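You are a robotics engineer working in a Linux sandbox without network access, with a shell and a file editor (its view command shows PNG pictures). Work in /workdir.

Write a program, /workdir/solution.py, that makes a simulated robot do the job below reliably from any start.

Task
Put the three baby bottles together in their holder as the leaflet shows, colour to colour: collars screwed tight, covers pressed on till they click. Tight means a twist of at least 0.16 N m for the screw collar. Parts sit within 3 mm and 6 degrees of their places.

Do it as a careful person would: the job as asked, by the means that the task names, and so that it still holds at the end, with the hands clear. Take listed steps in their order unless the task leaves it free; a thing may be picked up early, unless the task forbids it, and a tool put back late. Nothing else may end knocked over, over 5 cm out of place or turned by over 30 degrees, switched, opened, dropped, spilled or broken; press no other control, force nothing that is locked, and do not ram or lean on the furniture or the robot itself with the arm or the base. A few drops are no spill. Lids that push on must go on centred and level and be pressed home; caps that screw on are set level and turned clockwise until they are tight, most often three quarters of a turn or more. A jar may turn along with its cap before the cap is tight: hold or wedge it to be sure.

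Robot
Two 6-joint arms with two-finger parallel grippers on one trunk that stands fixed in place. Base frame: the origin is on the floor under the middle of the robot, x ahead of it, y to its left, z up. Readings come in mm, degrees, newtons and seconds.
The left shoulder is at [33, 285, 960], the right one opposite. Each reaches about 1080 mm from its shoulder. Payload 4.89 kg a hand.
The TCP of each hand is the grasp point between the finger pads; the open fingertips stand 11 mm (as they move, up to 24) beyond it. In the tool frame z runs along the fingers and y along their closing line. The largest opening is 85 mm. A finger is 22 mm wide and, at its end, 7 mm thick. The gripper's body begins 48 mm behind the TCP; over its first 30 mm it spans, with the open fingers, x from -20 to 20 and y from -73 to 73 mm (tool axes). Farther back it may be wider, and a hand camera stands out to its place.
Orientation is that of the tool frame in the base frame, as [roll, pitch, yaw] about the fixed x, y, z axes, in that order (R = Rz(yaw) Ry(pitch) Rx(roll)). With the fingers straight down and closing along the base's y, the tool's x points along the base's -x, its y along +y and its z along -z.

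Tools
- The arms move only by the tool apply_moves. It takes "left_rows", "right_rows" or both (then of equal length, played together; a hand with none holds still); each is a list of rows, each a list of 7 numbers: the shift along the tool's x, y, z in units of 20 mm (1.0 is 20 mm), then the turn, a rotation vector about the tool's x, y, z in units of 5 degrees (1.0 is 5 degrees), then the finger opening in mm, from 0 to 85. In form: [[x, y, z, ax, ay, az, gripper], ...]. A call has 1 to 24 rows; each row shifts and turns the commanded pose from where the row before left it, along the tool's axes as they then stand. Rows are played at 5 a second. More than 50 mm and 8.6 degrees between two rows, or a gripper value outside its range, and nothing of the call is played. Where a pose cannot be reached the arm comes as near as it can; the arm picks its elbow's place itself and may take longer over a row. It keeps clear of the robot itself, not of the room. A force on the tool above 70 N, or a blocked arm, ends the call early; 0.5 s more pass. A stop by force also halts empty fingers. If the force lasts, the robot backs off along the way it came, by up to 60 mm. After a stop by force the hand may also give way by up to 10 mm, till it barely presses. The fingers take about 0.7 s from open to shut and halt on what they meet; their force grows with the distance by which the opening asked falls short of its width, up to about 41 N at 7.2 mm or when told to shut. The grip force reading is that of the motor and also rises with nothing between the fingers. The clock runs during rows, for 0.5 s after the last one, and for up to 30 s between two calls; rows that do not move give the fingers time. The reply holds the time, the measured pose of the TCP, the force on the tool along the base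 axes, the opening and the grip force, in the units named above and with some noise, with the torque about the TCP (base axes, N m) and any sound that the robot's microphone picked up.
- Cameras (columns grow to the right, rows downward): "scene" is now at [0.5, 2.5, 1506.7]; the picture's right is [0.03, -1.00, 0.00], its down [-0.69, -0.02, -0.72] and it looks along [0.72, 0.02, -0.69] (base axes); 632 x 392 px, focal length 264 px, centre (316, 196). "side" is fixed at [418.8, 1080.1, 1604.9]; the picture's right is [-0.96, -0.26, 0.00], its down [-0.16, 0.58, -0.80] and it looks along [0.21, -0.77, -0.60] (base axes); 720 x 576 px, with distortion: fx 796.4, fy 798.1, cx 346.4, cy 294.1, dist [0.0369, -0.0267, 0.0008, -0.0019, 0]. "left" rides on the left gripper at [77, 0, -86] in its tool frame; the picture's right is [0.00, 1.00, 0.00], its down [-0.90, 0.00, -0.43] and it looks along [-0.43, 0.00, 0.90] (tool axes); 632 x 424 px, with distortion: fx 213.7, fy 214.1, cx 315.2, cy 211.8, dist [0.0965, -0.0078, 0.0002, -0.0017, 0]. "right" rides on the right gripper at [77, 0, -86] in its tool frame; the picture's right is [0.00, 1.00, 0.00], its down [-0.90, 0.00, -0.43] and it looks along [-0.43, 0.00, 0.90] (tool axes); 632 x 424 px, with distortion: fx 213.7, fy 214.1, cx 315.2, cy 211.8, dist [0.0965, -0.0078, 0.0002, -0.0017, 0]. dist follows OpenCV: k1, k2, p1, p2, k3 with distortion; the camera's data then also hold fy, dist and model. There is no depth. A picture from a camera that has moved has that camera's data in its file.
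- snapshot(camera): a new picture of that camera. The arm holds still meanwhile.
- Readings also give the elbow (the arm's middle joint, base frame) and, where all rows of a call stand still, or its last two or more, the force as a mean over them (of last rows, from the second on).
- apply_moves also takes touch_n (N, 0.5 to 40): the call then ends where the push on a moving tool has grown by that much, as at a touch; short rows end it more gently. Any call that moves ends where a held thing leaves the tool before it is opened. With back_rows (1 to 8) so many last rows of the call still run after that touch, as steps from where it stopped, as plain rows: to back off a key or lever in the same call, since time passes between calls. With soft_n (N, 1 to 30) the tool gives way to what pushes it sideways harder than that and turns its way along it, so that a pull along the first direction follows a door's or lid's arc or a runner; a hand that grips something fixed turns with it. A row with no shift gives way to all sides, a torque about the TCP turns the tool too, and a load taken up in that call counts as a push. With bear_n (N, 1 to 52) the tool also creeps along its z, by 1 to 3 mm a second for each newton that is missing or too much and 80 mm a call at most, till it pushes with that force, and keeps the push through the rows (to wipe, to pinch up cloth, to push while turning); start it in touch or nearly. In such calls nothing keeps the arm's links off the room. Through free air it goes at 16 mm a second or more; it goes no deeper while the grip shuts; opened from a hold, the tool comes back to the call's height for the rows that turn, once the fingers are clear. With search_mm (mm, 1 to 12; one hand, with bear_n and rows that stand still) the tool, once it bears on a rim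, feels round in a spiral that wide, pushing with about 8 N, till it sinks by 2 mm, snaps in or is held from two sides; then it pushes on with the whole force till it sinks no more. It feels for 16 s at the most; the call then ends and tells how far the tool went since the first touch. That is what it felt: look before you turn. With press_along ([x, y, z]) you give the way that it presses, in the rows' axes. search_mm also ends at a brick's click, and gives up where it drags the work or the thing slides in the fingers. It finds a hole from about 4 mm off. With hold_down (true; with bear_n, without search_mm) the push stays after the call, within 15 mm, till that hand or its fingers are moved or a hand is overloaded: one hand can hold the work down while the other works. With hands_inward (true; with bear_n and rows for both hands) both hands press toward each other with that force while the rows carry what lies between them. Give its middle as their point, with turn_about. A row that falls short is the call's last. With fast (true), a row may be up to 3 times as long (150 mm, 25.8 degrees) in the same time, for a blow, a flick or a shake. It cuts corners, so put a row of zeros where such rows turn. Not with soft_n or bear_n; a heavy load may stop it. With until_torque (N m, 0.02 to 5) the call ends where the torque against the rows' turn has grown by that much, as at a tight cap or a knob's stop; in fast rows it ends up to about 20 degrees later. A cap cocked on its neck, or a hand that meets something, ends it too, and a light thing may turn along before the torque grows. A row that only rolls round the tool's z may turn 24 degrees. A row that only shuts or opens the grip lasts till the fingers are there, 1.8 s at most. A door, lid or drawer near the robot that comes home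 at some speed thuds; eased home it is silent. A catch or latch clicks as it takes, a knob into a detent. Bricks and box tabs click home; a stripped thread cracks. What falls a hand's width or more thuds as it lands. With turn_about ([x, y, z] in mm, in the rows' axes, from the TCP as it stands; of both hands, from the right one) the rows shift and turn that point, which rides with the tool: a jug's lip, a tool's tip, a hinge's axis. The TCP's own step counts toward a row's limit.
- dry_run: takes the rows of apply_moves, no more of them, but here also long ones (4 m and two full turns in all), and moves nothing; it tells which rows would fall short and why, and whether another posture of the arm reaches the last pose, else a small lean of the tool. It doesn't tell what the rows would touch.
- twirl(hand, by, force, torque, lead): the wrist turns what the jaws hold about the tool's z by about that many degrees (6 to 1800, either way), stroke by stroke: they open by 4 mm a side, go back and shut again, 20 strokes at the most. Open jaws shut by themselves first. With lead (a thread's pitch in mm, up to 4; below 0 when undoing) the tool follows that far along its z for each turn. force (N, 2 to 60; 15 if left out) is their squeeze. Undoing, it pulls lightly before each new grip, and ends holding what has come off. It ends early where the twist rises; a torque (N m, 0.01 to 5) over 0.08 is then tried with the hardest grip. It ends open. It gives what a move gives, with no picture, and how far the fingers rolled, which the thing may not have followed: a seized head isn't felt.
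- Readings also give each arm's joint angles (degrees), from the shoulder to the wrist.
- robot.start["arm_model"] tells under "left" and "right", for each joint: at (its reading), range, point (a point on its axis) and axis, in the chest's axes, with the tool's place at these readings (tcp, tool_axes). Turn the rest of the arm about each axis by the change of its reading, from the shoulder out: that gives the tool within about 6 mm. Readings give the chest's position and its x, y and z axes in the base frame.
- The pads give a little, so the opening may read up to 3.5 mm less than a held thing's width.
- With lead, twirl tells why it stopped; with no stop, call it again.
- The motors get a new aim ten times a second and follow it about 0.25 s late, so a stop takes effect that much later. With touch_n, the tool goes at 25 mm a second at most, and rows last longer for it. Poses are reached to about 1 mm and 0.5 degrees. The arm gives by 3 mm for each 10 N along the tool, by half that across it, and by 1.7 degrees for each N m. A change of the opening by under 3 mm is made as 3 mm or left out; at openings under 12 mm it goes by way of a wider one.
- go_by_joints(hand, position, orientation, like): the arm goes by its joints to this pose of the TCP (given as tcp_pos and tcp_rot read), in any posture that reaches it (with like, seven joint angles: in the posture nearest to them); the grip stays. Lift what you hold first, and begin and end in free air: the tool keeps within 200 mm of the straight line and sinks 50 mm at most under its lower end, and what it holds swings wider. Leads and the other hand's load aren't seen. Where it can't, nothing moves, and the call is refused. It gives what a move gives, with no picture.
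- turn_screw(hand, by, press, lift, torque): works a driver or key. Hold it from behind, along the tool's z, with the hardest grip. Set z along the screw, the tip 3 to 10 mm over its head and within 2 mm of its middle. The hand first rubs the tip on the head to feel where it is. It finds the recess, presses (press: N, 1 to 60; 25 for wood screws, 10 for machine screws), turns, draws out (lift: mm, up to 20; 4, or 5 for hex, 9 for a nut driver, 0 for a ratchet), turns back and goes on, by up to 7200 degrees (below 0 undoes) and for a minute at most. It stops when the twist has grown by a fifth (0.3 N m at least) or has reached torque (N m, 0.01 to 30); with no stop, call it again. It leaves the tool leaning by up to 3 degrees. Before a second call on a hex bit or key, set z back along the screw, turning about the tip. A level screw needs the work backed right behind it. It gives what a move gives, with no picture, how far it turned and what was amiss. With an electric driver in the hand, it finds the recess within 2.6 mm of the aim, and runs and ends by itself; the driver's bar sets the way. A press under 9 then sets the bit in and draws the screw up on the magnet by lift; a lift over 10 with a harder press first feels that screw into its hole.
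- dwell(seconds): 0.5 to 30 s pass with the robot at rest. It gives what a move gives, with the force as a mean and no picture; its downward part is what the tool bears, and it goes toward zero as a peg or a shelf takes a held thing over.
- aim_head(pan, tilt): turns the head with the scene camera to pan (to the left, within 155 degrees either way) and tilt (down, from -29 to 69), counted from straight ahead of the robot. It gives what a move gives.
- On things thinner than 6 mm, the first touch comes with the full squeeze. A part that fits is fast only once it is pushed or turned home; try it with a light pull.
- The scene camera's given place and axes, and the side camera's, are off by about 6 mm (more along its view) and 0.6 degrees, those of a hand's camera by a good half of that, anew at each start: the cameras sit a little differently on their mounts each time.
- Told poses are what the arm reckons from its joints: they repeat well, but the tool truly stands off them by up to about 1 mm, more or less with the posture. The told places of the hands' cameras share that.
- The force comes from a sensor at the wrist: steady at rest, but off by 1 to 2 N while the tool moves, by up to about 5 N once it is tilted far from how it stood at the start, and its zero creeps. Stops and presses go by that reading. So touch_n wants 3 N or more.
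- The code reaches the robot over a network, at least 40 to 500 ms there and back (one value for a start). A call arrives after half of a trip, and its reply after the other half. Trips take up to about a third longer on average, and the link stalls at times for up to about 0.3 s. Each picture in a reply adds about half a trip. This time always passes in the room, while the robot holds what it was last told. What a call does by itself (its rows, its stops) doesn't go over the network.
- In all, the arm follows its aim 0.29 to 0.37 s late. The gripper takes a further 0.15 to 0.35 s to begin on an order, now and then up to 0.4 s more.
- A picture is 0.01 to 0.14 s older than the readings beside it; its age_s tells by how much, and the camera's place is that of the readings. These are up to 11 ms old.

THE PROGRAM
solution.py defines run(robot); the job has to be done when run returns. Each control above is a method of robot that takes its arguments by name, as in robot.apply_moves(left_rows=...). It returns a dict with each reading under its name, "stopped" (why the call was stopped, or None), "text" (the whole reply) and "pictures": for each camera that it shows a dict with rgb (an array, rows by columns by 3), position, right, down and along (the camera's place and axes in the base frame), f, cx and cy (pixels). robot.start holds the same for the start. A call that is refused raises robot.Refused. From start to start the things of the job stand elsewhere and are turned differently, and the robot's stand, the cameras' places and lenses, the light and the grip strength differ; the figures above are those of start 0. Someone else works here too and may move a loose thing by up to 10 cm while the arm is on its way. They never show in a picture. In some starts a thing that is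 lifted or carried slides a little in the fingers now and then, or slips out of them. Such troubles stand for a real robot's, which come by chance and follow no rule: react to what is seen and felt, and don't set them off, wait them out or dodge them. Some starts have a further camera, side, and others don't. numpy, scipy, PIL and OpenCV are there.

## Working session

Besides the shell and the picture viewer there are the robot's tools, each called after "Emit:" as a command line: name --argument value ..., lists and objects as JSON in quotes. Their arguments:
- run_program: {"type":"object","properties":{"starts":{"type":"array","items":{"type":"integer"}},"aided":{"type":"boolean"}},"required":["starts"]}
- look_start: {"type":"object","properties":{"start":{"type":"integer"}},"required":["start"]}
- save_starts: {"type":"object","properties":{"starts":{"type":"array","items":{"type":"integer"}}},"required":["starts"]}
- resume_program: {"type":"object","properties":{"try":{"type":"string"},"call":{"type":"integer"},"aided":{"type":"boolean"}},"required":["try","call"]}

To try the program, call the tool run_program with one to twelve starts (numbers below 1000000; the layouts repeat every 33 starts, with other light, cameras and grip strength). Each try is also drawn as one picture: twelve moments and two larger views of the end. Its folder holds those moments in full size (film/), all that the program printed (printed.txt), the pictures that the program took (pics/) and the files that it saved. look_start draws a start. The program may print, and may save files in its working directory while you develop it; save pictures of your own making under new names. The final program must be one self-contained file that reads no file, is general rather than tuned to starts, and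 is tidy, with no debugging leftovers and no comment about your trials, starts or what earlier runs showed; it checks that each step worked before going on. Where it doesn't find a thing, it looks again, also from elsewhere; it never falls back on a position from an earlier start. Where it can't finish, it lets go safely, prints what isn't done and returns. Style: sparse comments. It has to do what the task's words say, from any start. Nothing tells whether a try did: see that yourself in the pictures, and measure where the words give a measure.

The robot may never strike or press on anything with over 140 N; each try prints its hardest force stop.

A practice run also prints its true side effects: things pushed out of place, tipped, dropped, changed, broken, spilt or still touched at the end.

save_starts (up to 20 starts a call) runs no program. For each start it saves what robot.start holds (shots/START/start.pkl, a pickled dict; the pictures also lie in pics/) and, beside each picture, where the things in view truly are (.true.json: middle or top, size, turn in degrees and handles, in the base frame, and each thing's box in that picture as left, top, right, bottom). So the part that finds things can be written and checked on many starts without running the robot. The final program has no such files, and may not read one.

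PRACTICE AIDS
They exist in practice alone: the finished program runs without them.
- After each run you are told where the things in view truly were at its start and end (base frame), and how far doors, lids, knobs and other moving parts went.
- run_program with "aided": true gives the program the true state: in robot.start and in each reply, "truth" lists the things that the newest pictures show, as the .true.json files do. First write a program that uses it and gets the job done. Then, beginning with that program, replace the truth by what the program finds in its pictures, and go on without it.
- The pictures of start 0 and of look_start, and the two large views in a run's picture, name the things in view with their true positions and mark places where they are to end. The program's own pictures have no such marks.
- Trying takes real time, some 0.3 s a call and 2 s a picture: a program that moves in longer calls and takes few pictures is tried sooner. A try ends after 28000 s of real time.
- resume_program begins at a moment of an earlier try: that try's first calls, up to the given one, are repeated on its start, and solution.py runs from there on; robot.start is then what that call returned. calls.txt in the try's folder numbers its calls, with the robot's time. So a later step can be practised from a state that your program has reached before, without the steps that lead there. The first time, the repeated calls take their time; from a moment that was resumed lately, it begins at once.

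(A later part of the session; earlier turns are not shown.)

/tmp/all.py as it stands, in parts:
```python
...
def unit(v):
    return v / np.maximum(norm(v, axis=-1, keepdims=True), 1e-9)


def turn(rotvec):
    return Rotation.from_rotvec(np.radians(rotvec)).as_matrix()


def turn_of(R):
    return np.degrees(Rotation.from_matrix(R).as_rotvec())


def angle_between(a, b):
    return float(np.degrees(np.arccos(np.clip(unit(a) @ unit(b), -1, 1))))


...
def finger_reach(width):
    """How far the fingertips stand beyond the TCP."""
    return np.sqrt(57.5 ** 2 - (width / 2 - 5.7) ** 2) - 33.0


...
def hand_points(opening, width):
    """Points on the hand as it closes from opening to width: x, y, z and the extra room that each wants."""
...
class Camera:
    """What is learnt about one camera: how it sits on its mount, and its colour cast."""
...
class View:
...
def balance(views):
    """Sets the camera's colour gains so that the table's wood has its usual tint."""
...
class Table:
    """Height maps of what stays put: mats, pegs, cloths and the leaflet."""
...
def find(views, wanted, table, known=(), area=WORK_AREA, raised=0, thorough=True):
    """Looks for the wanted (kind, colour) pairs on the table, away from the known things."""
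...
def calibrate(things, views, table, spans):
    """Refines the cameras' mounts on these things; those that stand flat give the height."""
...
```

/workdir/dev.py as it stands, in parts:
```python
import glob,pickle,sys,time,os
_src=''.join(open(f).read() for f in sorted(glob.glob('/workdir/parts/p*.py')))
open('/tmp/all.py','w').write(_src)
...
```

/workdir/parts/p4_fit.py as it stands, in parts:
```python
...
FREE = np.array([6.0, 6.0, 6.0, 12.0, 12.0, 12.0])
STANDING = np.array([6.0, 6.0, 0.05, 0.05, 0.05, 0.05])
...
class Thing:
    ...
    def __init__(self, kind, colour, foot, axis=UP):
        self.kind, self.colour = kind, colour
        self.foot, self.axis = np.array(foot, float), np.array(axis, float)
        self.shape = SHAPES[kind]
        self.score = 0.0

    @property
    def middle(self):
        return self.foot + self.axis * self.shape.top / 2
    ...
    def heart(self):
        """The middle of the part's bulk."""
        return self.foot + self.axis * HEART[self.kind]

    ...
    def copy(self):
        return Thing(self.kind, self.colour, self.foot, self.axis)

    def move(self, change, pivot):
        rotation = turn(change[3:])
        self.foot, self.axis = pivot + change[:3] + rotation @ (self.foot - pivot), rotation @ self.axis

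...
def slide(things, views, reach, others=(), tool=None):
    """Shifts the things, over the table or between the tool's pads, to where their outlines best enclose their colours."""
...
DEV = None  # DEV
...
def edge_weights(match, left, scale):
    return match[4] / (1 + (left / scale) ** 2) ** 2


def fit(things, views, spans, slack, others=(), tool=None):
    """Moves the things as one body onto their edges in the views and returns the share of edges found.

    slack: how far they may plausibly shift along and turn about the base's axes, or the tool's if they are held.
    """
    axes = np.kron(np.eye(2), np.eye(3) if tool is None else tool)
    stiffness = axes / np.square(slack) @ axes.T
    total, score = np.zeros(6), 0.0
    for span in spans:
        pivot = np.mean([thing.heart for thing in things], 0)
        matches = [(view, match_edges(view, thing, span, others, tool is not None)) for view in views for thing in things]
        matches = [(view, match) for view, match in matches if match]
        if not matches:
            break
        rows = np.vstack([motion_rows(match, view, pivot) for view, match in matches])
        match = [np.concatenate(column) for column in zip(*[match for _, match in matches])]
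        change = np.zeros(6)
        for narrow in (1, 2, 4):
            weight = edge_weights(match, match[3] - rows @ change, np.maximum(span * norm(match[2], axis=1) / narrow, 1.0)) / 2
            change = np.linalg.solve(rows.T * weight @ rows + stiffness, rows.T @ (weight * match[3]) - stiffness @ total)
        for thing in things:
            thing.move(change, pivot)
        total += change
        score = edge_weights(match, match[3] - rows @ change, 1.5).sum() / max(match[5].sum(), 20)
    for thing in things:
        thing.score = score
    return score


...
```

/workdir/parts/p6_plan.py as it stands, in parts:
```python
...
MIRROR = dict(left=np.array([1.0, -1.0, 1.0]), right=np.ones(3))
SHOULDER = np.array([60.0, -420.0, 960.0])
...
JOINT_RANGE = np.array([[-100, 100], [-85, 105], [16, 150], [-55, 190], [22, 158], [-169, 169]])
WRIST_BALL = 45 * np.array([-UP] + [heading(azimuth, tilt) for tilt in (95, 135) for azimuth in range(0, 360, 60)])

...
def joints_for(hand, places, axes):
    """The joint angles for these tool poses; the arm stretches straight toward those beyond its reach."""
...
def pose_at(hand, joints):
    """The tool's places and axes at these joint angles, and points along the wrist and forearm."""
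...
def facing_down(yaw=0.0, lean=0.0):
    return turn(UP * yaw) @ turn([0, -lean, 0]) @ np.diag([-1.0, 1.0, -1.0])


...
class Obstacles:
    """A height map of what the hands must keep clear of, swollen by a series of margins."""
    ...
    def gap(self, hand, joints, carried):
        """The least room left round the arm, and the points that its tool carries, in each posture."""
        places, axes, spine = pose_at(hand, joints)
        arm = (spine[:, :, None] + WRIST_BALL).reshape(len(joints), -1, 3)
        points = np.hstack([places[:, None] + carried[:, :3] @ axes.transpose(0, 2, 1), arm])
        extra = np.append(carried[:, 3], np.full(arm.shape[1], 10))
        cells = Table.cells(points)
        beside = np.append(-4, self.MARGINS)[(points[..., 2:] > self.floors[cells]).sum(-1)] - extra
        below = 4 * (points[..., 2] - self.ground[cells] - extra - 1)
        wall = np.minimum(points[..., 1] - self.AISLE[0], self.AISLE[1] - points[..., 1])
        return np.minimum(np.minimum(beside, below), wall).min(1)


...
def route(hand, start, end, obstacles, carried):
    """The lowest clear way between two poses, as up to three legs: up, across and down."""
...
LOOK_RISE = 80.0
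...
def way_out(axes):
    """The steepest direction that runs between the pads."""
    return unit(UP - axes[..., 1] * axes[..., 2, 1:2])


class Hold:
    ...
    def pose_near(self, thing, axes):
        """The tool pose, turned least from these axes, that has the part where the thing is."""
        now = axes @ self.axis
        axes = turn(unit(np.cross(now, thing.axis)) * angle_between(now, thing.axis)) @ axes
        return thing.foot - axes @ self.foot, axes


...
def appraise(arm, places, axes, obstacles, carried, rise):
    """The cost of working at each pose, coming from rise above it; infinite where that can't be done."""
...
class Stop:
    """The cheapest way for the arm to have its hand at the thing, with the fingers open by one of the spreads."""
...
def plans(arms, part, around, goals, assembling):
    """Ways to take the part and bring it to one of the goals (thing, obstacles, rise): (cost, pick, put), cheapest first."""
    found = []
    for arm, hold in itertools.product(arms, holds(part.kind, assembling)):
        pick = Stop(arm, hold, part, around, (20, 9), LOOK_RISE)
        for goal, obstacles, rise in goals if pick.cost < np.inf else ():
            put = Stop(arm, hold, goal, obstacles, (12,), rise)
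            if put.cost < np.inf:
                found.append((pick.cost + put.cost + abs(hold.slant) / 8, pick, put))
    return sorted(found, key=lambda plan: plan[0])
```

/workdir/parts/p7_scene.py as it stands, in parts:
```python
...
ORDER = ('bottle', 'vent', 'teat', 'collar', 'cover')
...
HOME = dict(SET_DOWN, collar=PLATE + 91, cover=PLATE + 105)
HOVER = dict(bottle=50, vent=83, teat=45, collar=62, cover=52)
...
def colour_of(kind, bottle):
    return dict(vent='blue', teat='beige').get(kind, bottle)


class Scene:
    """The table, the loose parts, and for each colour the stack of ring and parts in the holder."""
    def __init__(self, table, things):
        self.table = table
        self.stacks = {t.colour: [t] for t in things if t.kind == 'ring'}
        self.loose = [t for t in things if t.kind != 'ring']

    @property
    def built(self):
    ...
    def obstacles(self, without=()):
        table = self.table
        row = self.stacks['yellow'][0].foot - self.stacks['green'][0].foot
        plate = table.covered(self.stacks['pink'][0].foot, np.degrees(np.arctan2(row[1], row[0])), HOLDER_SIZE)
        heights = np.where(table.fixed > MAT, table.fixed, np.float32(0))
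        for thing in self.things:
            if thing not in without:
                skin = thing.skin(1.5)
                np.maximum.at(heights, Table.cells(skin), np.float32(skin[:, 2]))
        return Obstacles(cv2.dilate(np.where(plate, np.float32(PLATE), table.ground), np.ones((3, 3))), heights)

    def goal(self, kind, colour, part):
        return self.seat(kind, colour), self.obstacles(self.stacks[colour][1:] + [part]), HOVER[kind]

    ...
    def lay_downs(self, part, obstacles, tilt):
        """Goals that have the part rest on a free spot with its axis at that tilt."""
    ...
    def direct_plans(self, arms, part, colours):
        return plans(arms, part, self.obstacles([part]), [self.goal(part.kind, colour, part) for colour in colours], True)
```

```bash
cd /workdir; python - <<'E'
s=open('parts/p4_fit.py').read()
s=s.replace("""        self.score = 0.0

    @property
    def middle""","""        self.score = self.seen = 0.0

    @property
    def middle""")
s=s.replace("""    total, score = np.zeros(6), 0.0
""","""    total, score, seen = np.zeros(6), 0.0, 0.0
""")
s=s.replace("""        score = edge_weights(match, match[3] - rows @ change, 1.5).sum() / max(match[5].sum(), 20)
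    for thing in things:
        thing.score = score
""","""        seen = match[5].sum()
        score = edge_weights(match, match[3] - rows @ change, 1.5).sum() / max(seen, 20)
    for thing in things:
        thing.score, thing.seen = score, seen
""")
open('parts/p4_fit.py','w').write(s)
s=open('parts/p6_plan.py').read()
s=s.replace("""WRIST_BALL =""","""PARKED = np.array([470.0, -540.0, 1130.0])
LENS, GAZE = np.array([77.0, 0.0, -86.0]), np.array([-0.43, 0.0, 0.9])
WRIST_BALL =""")
s=s.replace("""        return np.minimum(np.minimum(beside, below), wall).min(1)
""","""        other_hand = norm(spine - (PARKED + UP * 130) * MIRROR[hand] * [1, -1, 1], axis=2).min(1) - 240
        return np.minimum(np.minimum(np.minimum(beside, below), wall).min(1), other_hand)
""")
s=s.replace("abs(hold.slant) / 8,","abs(hold.slant) / 8 + 2 * (hold.slant != 0),")
s+='''

def viewpoints(arm, spot, obstacles):
    """Tool poses from which the hand's camera sees the spot from different sides, in the order to visit them."""
    outward = unit((spot - SHOULDER * MIRROR[arm.hand]) * [1, 1, 0])
    found = []
    for side in range(0, 360, 90):
        axes = np.array([turn(np.cross(outward, UP) * lean) @ facing_down(side + yaw) for lean in (0, 15, 30) for yaw in (0, -20, 20)])
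        places = spot - axes @ (LENS + 290 * GAZE)
        cost = appraise(arm, places, axes, obstacles, hand_points(85, 85) + [0, 0, 0, 8], 0)
        if cost.min() < np.inf:
            found.append((places[cost.argmin()], axes[cost.argmin()]))
    return sorted(found, key=lambda pose: joints_for(arm.hand, *pose)[5])
'''
open('parts/p6_plan.py','w').write(s)
s=open('parts/p7_scene.py').read()
s=s.replace("""        self.loose = [t for t in things if t.kind != 'ring']
""","""        self.loose = [t for t in things if t.kind != 'ring']
        self.unsure = []
""")
s=s.replace("""        for thing in self.things:
            if thing not in without:""","""        for spot in self.unsure:
            heights = np.maximum(heights, np.float32(MAT + 104) * (norm(table.spots - spot[:2], axis=2) < 170))
        for thing in self.things:
            if thing not in without:""")
open('parts/p7_scene.py','w').write(s)
E
cat > parts/p8_arm.py <<'E'


# ---------------------------------------------------------------- moving an arm

class Mishap(Exception):
    """A step didn't go as planned."""


class Arm:
    def __init__(self, robot, hand):
        self.robot, self.hand = robot, hand
        self.camera = Camera()
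        self.opening = 85.0
        self.hold = self.part = None
        self.read(robot.start)

    def read(self, reply):
        self.place, angles, self.width, self.force, self.moment = (
            np.array(reply[f'{self.hand}_{name}'], float) for name in ('tcp_pos', 'tcp_rot', 'width', 'force', 'moment'))
        self.axes = Rotation.from_euler('xyz', angles, degrees=True).as_matrix()
        self.joints = joints_for(self.hand, self.place, self.axes)
        self.stopped, self.text = reply['stopped'], reply['text']
        DBG.reply(self, reply)  # DEV

    def carried(self):
        width = round(float(self.width))
        points = hand_points(max(width, round(self.opening)), width)
        return points if self.hold is None else np.vstack([points, self.hold.points()])

    def load(self):
        """The held part, where it is now."""
        self.part.foot, self.part.axis = self.place + self.axes @ self.hold.foot, self.axes @ self.hold.axis
        return self.part

    def play(self, poses, **options):
        """Moves through the poses, one row each, and tells whether something stopped it."""
        rows, place, axes = [], self.place, self.axes
        for next_place, next_axes in poses:
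            step = np.append(axes.T @ (next_place - place) / 20, turn_of(axes.T @ next_axes) / 5)
            rows.append(step.tolist() + [float(self.opening)])
            place, axes = next_place, next_axes
        for first in range(0, len(rows), 24):
            self.read(self.robot.apply_moves(**{f'{self.hand}_rows': rows[first:first + 24]}, **options))
            if self.stopped:
                break
        if self.hold is not None and self.width < self.hold.width - (4.5 if self.hold.width < 10 else 7):
            self.load()
            self.hold = None
            raise Mishap(f'the {self.part.kind} slipped out of the fingers')
        return bool(self.stopped)

    def line(self, place, axes, step, start=None):
        """Poses along the straight way there, at most step apart."""
        start, start_axes = start or (self.place, self.axes)
        twist = turn_of(axes @ start_axes.T)
        count = int(max(norm(place - start) / step, norm(twist) / 6)) + 1
        return [(start + (place - start) * k / count, turn(twist * k / count) @ start_axes) for k in range(1, count + 1)]

    def follow(self, poses):
        if self.play(poses + poses[-1:]) or norm(self.place - poses[-1][0]) > 8:
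            raise Mishap(f'the {self.hand} arm was held up')

    def reach(self, place, axes):
        """Goes straight there through free air, and corrects what is left."""
        for _ in range(3):
            if norm(place - self.place) > 0.35 or norm(turn_of(axes @ self.axes.T)) > 0.3:
                self.follow(self.line(place, axes, 25))

    def rise(self, height, way=UP):
        self.follow(self.line(self.place + way * height, self.axes, 15))

    def feel(self, place, axes, force, slow=0.0):
        """Goes straight there until it touches something, the last stretch slowly; tells whether it touched."""
        before = place - unit(place - self.place) * min(slow, norm(place - self.place))
        poses = self.line(before, axes, 5 if slow else 10) + self.line(place, axes, 1.5, (before, axes))
        return self.play(poses, touch_n=force)

    def grip(self, opening):
        self.opening = min(opening, 85.0)
        self.play([(self.place, self.axes)])

    def bear(self, force, rows=3):
        self.play([(self.place, self.axes)] * rows, bear_n=force)

    def look(self):
        picture = self.robot.snapshot(camera=self.hand)
        DBG.picture(self, picture)  # DEV
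        return View(picture['pictures'][self.hand], self.camera, (self.place, self.axes), float(self.width))
E
cat > parts/p9_job.py <<'E'


# ---------------------------------------------------------------- the job

# Poses of the right hand over the table (place, yaw, lean); the left hand takes their mirror images.
SURVEY = [((640, -270, 1030), 0, 0), ((690, -180, 1000), -70, 0), ((620, -140, 960), -10, 10), ((830, -240, 1040), 10, 10),
          ((640, -380, 980), 70, 0), ((740, -270, 1030), 150, 0)]
TABLE_MIDDLE = 45.0
EVERYTHING = [(kind, colour_of(kind, colour)) for kind in ('ring',) + ORDER for colour in COLOURS]
HELD = np.array([4.0, 1.0, 4.0, 0.3, 8.0, 0.3])
SLIDING = np.array([6.0, 6.0, 0.3, 0.05, 0.05, 3.0])
SQUEEZE = dict(teat=23.0)
EASY_REACH = 880.0


def name_of(kind, colour):
    return f'{colour} {kind}' if colour in COLOURS else kind


class Job:
    def __init__(self, robot):
        self.arms = [Arm(robot, hand) for hand in HANDS]
        self.scene = None
        self.missing = []
        self.finished = set()

    # ---- getting about

    def obstacles(self, without=()):
        if self.scene is None:
            return Obstacles(np.full(Table.SIZE, 880, np.float32), np.zeros(Table.SIZE, np.float32))
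        return self.scene.obstacles(without)

    def travel(self, arm, place, axes, alone=True):
        for other in self.arms:
            if alone and other is not arm:
                self.park(other)
        legs = route(arm.hand, (arm.place, arm.axes), (place, axes), self.obstacles([arm.part]), arm.carried())
        if legs is None:
            raise Mishap(f'the {arm.hand} arm has no clear way')
        for leg in legs:
            arm.follow(list(zip(*pose_at(arm.hand, leg)[:2])))

    def park(self, arm):
        if norm(arm.place - PARKED * MIRROR[arm.hand]) > 20:
            self.travel(arm, PARKED * MIRROR[arm.hand], facing_down(), alone=False)

    # ---- looking

    def sweep(self):
        """Pictures of the whole table from both hands."""
        views = []
        for arm in self.arms:
            flip, own = MIRROR[arm.hand], []
            for place, yaw, lean in SURVEY:
                self.travel(arm, (np.array(place) - [0, TABLE_MIDDLE, 0]) * flip + [0, TABLE_MIDDLE, 0], facing_down(yaw * flip[1], lean))
                own.append(arm.look())
            balance(own)
            views += own
        return views

    def survey(self):
        views = self.sweep()
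        table = Table(views)
        easy = find(views, [pair for pair in EVERYTHING if pair[0] in ('ring', 'collar', 'cover')], table, thorough=False)
        calibrate(easy, views, table, (6, 4, 3, 2))
        table = Table(views)
        things = find(views, EVERYTHING, table)
        calibrate(things, views, table, (3, 2, 2))
        self.scene = Scene(table, things)
        self.missing = list(EVERYTHING)
        for thing in things:
            self.missing.remove((thing.kind, thing.colour))
        DBG.note('survey', self, len(things), [arm.camera.mount for arm in self.arms])  # DEV

    def look_around(self, spot):
        obstacles = self.obstacles()
        nearest = sorted(self.arms, key=lambda arm: norm(SHOULDER * MIRROR[arm.hand] - spot))
        arm, poses = max(((arm, viewpoints(arm, spot, obstacles)) for arm in nearest), key=lambda choice: len(choice[1]))
        arm.opening, views = 85.0, []
        for pose in poses:
            self.travel(arm, *pose)
            views.append(arm.look())
        return views

    def search(self, part):
        """Looks for a part that isn't where it was: first round that place, then all over the table."""
        scene, spot = self.scene, np.append(part.heart[:2], MAT + 20)
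        if part in scene.loose:
            scene.loose.remove(part)
        scene.unsure.append(spot)
        wanted = [(part.kind, part.colour)]
        views = self.look_around(spot)
        found = find(views, wanted, scene.table, scene.things, np.clip(spot[:2] + [[-160], [160]], *WORK_AREA))
        found = found or find(views + self.sweep(), wanted, scene.table, scene.things)
        scene.unsure.pop()
        scene.loose += found
        if not found:
            self.missing += wanted
        DBG.note('search', self, found)  # DEV

    def review(self, view, target):
        """Follows small shifts of the loose parts near the target; returns those that have gone."""
        scene, gone = self.scene, []
        for thing in scene.loose:
            if norm(thing.heart - target.heart) > 240:
                continue
            trial = thing.copy()
            others = [other for other in scene.things if other is not thing]
            fit([trial], [view], (4, 3, 2), STANDING / 2 if thing.tilt < 0.1 else np.array([2, 2, 0.7, 2, 2, 3]), others)
            DBG.fitted('review' if thing is not target else 'target', view, thing, trial)  # DEV
            if trial.seen > 30 and trial.score < 0.4 * SURE[thing.kind]:
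                gone.append(thing)
            elif thing is target and trial.score > 0.5 * SURE[thing.kind]:
                thing.foot, thing.axis = trial.foot, trial.axis
        return gone

    def sight_hold(self, arm, view):
        """Measures how the part lies in the fingers."""
        part, trials = arm.load(), []
        for twist in (0, -15, 15, -30, 30):
            trial = part.copy()
            trial.move(np.append(np.zeros(3), arm.axes[:, 1] * twist), arm.place + arm.axes[:, 2] * 14)
            if twist:
                slide([trial], [view], 10, tool=arm.axes)
            fit([trial], [view], (5, 3, 2, 1.5), HELD, tool=arm.axes)
            trials.append(trial)
            if trial.score > 0.7 * SURE[part.kind]:
                break
        best = max(trials, key=lambda trial: trial.score)
        DBG.fitted('hold', view, part, best, arm.axes)  # DEV
        arm.hold.foot, arm.hold.axis = arm.axes.T @ (best.foot - arm.place), arm.axes.T @ best.axis

    def sight_holder(self, view, colour, hiding=()):
        """Follows the holder's drift, and then that of one stack within its ring."""
        scene = self.scene
        others = scene.things + list(hiding)
        before = scene.stacks[colour][-1].copy()  # DEV
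        score = fit(scene.built, [view], (6, 4, 2), SLIDING, others)
        DBG.fitted('holder', view, before, scene.stacks[colour][-1], group=scene.built)  # DEV
        before = scene.stacks[colour][-1].copy()  # DEV
        fit(scene.stacks[colour][1:] or scene.stacks[colour], [view], (2.5, 1.5), STANDING * [0.2, 0.2, 1, 1, 1, 1], others)
        DBG.fitted('stack', view, before, scene.stacks[colour][-1], group=scene.stacks[colour])  # DEV
        if score < 0.2:
            raise Mishap('the holder is not where it was')

    # ---- taking and putting

    def take(self, part, pick):
        arm, hold = pick.arm, pick.hold
        arm.opening = pick.opening
        self.travel(arm, pick.above, pick.axes)
        gone = self.review(arm.look(), part)
        for thing in gone:
            self.search(thing)
        if gone:
            raise Mishap('something has been moved')
        place, axes = hold.pose_near(part, pick.axes)
        way = way_out(axes)
        arm.reach(place + way * (LOOK_RISE - 10), axes)
        arm.feel(place, axes, 5)
        DBG.note('at part', self, arm.place - place, arm.stopped)  # DEV
        if norm(arm.place - place) > 4:
            arm.rise(LOOK_RISE, way)
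            self.search(part)
            raise Mishap(f'the fingers met something on the way to the {part.kind}')
        arm.grip(SQUEEZE.get(part.kind, 0.0))
        DBG.note('gripped', self, arm.width, arm.force)  # DEV
        if not -5 < arm.width - hold.width < 4:
            arm.grip(pick.opening)
            arm.rise(LOOK_RISE, way)
            self.search(part)
            raise Mishap(f'the fingers missed the {part.kind}')
        self.scene.loose.remove(part)
        arm.hold, arm.part = hold, part
        hold.foot = arm.axes.T @ (part.foot - arm.place) * [1, 0, 1]
        arm.rise(LOOK_RISE, way)

    def let_go(self, arm, height):
        part, width = arm.load(), arm.hold.width
        arm.hold = arm.part = None
        arm.grip(width + 12)
        arm.rise(height)
        return part

    def hover(self, arm, kind, colour):
        """Brings the held part right over its seat; returns the tool's pose with the part seated."""
        scene = self.scene
        for _ in range(4):
            seat, obstacles, rise = scene.goal(kind, colour, arm.part)
            put = Stop(arm, arm.hold, seat, obstacles, (12,), rise)
            if put.cost == np.inf:
                break
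            self.travel(arm, put.above, put.axes)
            view = arm.look()
            self.sight_hold(arm, view)
            self.sight_holder(view, colour, [arm.load()])
            place, axes = arm.hold.pose_near(scene.seat(kind, colour), arm.axes)
            if norm(place - put.place) < 6 and norm(turn_of(axes @ put.axes.T)) < 5:
                arm.reach(place + UP * (rise - 8), axes)
                return place, axes
        raise Mishap(f'the {kind} lies badly in the fingers')

    def insert(self, arm, colour):
        scene, kind = self.scene, arm.part.kind
        for _ in range(3):
            place, axes = self.hover(arm, kind, colour)
            arm.feel(place - UP * 5, axes, 5, slow=11)
            DBG.note('lowered', self, arm.place - place, arm.stopped, arm.force, arm.width)  # DEV
            if arm.place[2] - place[2] < 2.5:
                break
            arm.rise(place[2] + HOVER[kind] - arm.place[2])
        else:
            raise Mishap(f'the {kind} would not go into place')
        part = self.let_go(arm, HOVER[kind] + 25)
        view = arm.look()
        part.foot, part.axis = scene.seat(kind, colour).foot, UP
        scene.stacks[colour].append(part)
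        self.sight_holder(view, colour)
        trial = part.copy()
        fit([trial], [view], (4, 3, 2), FREE, [thing for thing in scene.things if thing is not part])
        DBG.fitted('placed', view, part, trial)  # DEV

    def lay_down(self, arm, goal):
        thing, obstacles, rise = goal
        put = Stop(arm, arm.hold, thing, obstacles, (12,), rise)
        self.travel(arm, put.above, put.axes)
        self.sight_hold(arm, arm.look())
        place, axes = arm.hold.pose_near(thing, arm.axes)
        arm.reach(place + UP * (rise - 8), axes)
        arm.feel(place - UP * 4, axes, 4, slow=10)
        DBG.note('laid', self, arm.place - place, arm.stopped, arm.force, arm.width)  # DEV
        self.search(self.let_go(arm, LOOK_RISE))

    def install(self, kind, colours):
        """Puts one part of that kind onto one of those stacks, or makes a part easier to take."""
        scene = self.scene
        parts = sorted((t for t in scene.loose if t.kind == kind and t.colour in [colour_of(kind, c) for c in colours]),
                       key=lambda t: -t.tilt)
        for part in parts:
            fitting = [c for c in colours if colour_of(kind, c) == part.colour]
            ways = scene.direct_plans(self.arms, part, fitting)
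            if ways:
                _, pick, put = ways[0]
                DBG.note('plan', self, part, pick.arm.hand, pick.hold.slant, pick.cost, put.cost)  # DEV
                self.take(part, pick)
                return self.insert(pick.arm, min(fitting, key=lambda c: norm(scene.seat(kind, c).foot - put.thing.foot)))
            obstacles = scene.obstacles([part])
            ways = plans(self.arms, part, obstacles, scene.lay_downs(part, obstacles, 77 if kind == 'vent' else 0), False)
            if ways:
                _, pick, put = ways[0]
                DBG.note('plan aside', self, part, pick.arm.hand, pick.hold.slant, pick.cost, put.cost)  # DEV
                self.take(part, pick)
                return self.lay_down(pick.arm, (put.thing, obstacles, put.rise))
        raise Mishap(f'no {kind} can be taken')

    # ---- screwing and pressing

    def upright_over(self, top, height, width, rolls):
        """Brings the arm that reaches it best over the top of a stack, fingers down, at one of these wrist rolls."""
        obstacles, choices = self.obstacles(self.scene.stacks[top.colour]), []
        place = top.foot + UP * (height + finger_reach(width))
        for arm in self.arms:
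            base = facing_down()
            roll = joints_for(arm.hand, place, base)[5]
            axes = np.array([base @ turn(UP * (r - roll * MIRROR[arm.hand][1])) for r in rolls])
            cost = appraise(arm, np.tile(place, (len(axes), 1)), axes, obstacles, hand_points(width + 12, width), 30)
            choices.append((cost.min() - 3 * (norm(arm.place - place) < 200), arm, axes[cost.argmin()]))
        cost, arm, axes = min(choices, key=lambda choice: choice[0])
        if cost == np.inf:
            raise Mishap(f'the {name_of(top.kind, top.colour)} is out of reach')
        return arm, place, axes

    def screw(self, colour):
        collar = self.scene.stacks[colour][-1]
        arm, _, start = self.upright_over(collar, 15, 45, [-160])
        arm.opening = 60.0
        self.travel(arm, collar.foot + UP * (15 + finger_reach(45) + 55), start)
        self.sight_holder(arm.look(), colour)
        for stroke in range(4):
            place = collar.foot + UP * (15 + finger_reach(45))
            arm.reach(np.append(place[:2], arm.place[2]), start)
            arm.feel(place, start, 5)
            arm.grip(0)
            DBG.note('on step', self, arm.place - place, arm.width, arm.force, arm.moment)  # DEV
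            slack = arm.moment[2]
            press, step, count = (14, 14, 23) if stroke == 0 else (35, 10, 24)
            arm.bear(press)
            DBG.note('bearing', self, arm.place - place, arm.width, arm.force, arm.moment)  # DEV
            arm.play([(arm.place, arm.axes @ turn(UP * step * k)) for k in range(1, count + 1)], bear_n=press, until_torque=0.28)
            DBG.note('turned', self, arm.place - place, arm.stopped, arm.force, arm.moment, arm.joints[5])  # DEV
            twist = abs(arm.moment[2] - slack)
            stopped = arm.stopped
            collar.foot[2] = max(collar.foot[2] - 3, HOME['collar'])
            arm.grip(60)
            arm.rise(12)
            if stopped or twist > 0.22:
                break
            back = joints_for(arm.hand, arm.place, start)
            arm.follow(list(zip(*pose_at(arm.hand, np.linspace(arm.joints, back, 17)[1:])[:2])))
        arm.rise(50)
        collar.foot[2] = HOME['collar']
        self.finished.add(('collar', colour))

    def press(self, colour):
        cover = self.scene.stacks[colour][-1]
        arm, place, axes = self.upright_over(cover, cover.shape.top, 0, range(-150, 151, 30))
        arm.opening = 0.0
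        self.travel(arm, place + UP * 25, axes)
        arm.reach(place + UP * 15, axes)
        arm.feel(place - UP * 6, axes, 6, slow=12)
        DBG.note('on cover', self, arm.place - place, arm.stopped, arm.force)  # DEV
        for force in (34, 44):
            arm.bear(force, 5)
            DBG.note('pressed', self, arm.place - place, arm.force, 'snap' in arm.text)  # DEV
            if 'snap' in arm.text:
                break
        arm.rise(40)
        cover.foot[2] = HOME['cover']
        self.finished.add(('cover', colour))

    def work(self):
        self.survey()
        stacks = self.scene.stacks
        for level, kind in enumerate(ORDER, 1):
            for _ in range(10):
                waiting = [colour for colour in COLOURS if len(stacks[colour]) == level]
                unfinished = [c for c in COLOURS if len(stacks[c]) > level and (kind, c) not in self.finished and kind in ('collar', 'cover')]
                try:
                    if unfinished:
                        (self.screw if kind == 'collar' else self.press)(unfinished[0])
                    elif waiting:
                        self.install(kind, waiting)
                except Mishap as mishap:
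                    print(mishap)
                    if any(arm.part for arm in self.arms):
                        return
        for arm in self.arms:
            self.park(arm)


def run(robot):
    job = Job(robot)
    DBG.begin(job)  # DEV
    try:
        job.work()
    finally:
        DBG.end()  # DEV
E
cat > parts/pz_dev.py <<'E'


import pickle, time, traceback
np.set_printoptions(precision=1, suppress=True, linewidth=250)
KINDS = {'feeding bottle': 'bottle', 'vent tube': 'vent', 'rubber teat': 'teat', 'screw collar': 'collar', 'teat cover': 'cover', 'bottle holder': 'ring'}


class DBG:
    log, pics, truth, t, job, lines = [], [], None, 0, None, []

    @classmethod
    def begin(cls, job):
        cls.job, cls.t0 = job, time.time()

    @classmethod
    def say(cls, *a):
        cls.lines.append(f'{cls.t:6.1f} c{cls.calls} ' + ' '.join(cls.text(x) for x in a))
    calls = -2

    @classmethod
    def text(cls, x):
        if isinstance(x, Thing):
            return f'<{x.colour} {x.kind} {x.middle} t{x.tilt:.0f} s{x.score:.2f}>'
        if isinstance(x, (list, tuple)):
            return '[' + ' '.join(cls.text(y) for y in x) + ']'
        if isinstance(x, (float, np.floating)) or isinstance(x, np.ndarray) and x.ndim == 0:
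            return f'{float(x):.2f}'
        if isinstance(x, np.ndarray) and abs(x).max() < 1.5:
            return np.array2string(x, precision=2)
        return str(x)[:70]

    @classmethod
    def reply(cls, arm, r):
        cls.t = r['time_s']
        cls.calls += 1
        extra = [l[:150] for l in r['text'].split('\n') if not l.startswith(('time_s', 'left_', 'right_', 'chest', 'head')) and l.strip()]
        cls.log.append(('reply', cls.t, arm.hand, arm.place, arm.axes, arm.width, arm.force, arm.moment, extra))
        if cls.job and extra and not (r['stopped'] and 'touch' in r['stopped']):
            cls.say('   TEXT', *extra)

    @classmethod
    def picture(cls, arm, r):
        cls.calls += 1
        p = dict(r['pictures'][arm.hand])
        p['rgb'] = cv2.imencode('.png', p['rgb'])[1]
        cls.truth = r.get('truth')
        p.update(hand=arm.hand, tcp=arm.place, axes=arm.axes, width=float(arm.width), truth=cls.truth, mount=arm.camera.mount, gain=arm.camera.gain, t=cls.t)
        cls.pics.append(p)

    @classmethod
    def note(cls, tag, job, *a):
        cls.say(tag, *a)
        if job.scene and tag in ('survey', 'plan', 'plan aside', 'search'):
            cls.log.append(('scene', cls.t, tag, len(cls.pics), [(t.kind, t.colour, t.foot.copy(), t.axis.copy()) for t in job.scene.built + job.scene.loose]))

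    @classmethod
    def fitted(cls, tag, view, before, after, axes=None, group=None):
        d = after.heart - before.heart
        if axes is not None:
            d = d @ axes
        true = [t for t in cls.truth or [] if KINDS.get(t['name']) == after.kind and after.kind != 'ring']
        err = ''
        if true:
            t = min(true, key=lambda t: norm(after.middle - t['centre']))
            err = f"err {after.middle - t['centre']} tilt {after.tilt:.0f}/{t['tilt']}"
        cls.log.append(('fit', cls.t, tag, len(cls.pics) - 1, [(t.kind, t.colour, t.foot.copy(), t.axis.copy()) for t in group or [after]],
                        (before.foot.copy(), before.axis.copy()), after.score, after.seen, err))
        if tag != 'review' or after.seen > 30 and after.score < 0.6 * SURE[after.kind]:
            cls.say(f'   p{len(cls.pics) - 1}', tag, after.colour, after.kind, f's{after.score:.2f}/{after.seen:.0f}', 'd', np.round(d, 1), f'a{angle_between(before.axis, after.axis):.1f}', err)

    @classmethod
    def end(cls):
        cls.say('END real', time.time() - cls.t0, 'cpu', time.process_time())
        open('trace.txt', 'w').write('\n'.join(cls.lines) + '\n')
        pickle.dump((cls.log, cls.pics), open('log.pkl', 'wb'))
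E
cat > build.py <<'E'
import glob,re,sys
final='final' in sys.argv
fs=[f for f in sorted(glob.glob('/workdir/parts/p*.py')) if not (final and 'pz_' in f)]
s=''.join(open(f).read() for f in fs)
if final: s=''.join(l for l in s.splitlines(True) if not l.rstrip().endswith('# DEV')); s=re.sub(r'\n{4,}','\n\n\n',s)
compile(s,'s','exec'); open('/workdir/solution.py','w').write(s); print(len(s.splitlines()),'lines')
E
python build.py
```

```text
1566 lines
```

Emit:
run_program --starts '[10]' --aided true

```text
start 10: the program ran to its end; ended at 353 s after 174 calls; force stops 0; side effects: none; picture: runs/013_start10/film.png
truly, at the start (base frame, mm): bottle holder middle [728.0, 20.0, 755.0], turned 141.0 degrees; feeding bottle middle [751.0, 352.0, 799.0], turned 48.0 degrees; vent tube middle [820.0, -184.0, 794.0], turned -90.0 degrees; rubber teat middle [692.0, -132.0, 766.0], turned 123.0 degrees; feeding bottle middle [849.0, 227.0, 799.0], turned 180.0 degrees; vent tube middle [759.0, -264.0, 761.0], turned -138.0 degrees; rubber teat middle [697.0, -418.0, 764.0], turned 152.0 degrees; feeding bottle middle [580.0, 410.0, 799.0], turned 172.0 degrees; vent tube middle [820.0, -406.0, 782.0], turned 176.0 degrees; rubber teat middle [874.0, -253.0, 768.0], turned -85.0 degrees; screw collar middle [543.0, -324.0, 755.0], turned 120.0 degrees; teat cover middle [572.0, 205.0, 771.0], turned -122.0 degrees; screw collar middle [593.0, -171.0, 758.0], turned 14.0 degrees; teat cover middle [602.0, 303.0, 771.0], turned -15.0 degrees; screw collar middle [625.0, -301.0, 758.0], turned 12.0 degrees; teat cover middle [673.0, 445.0, 769.0], turned 76.0 degrees
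truly, at the end (base frame, mm): bottle holder middle [728.0, 20.0, 755.0], turned 141.0 degrees; feeding bottle middle [794.0, -34.0, 803.0], turned 33.0 degrees; vent tube middle [727.0, 20.0, 828.0], turned -75.0 degrees; rubber teat middle [695.0, -195.0, 760.0], turned -161.0 degrees; feeding bottle middle [728.0, 20.0, 803.0], turned 150.0 degrees; vent tube middle [662.0, 76.0, 828.0], turned 126.0 degrees; rubber teat middle [697.0, -418.0, 764.0], turned 152.0 degrees; feeding bottle middle [661.0, 75.0, 803.0], turned 113.0 degrees; vent tube middle [794.0, -34.0, 828.0], turned 177.0 degrees; rubber teat middle [874.0, -253.0, 768.0], turned -85.0 degrees; screw collar middle [543.0, -324.0, 755.0], turned 120.0 degrees; teat cover middle [572.0, 205.0, 771.0], turned -122.0 degrees; screw collar middle [593.0, -171.0, 758.0], turned 14.0 degrees; teat cover middle [602.0, 303.0, 771.0], turned -15.0 degrees; screw collar middle [625.0, -301.0, 758.0], turned 12.0 degrees; teat cover middle [673.0, 445.0, 769.0], turned 76.0 degrees
something has been moved
the fingers missed the teat
the right arm was held up
```

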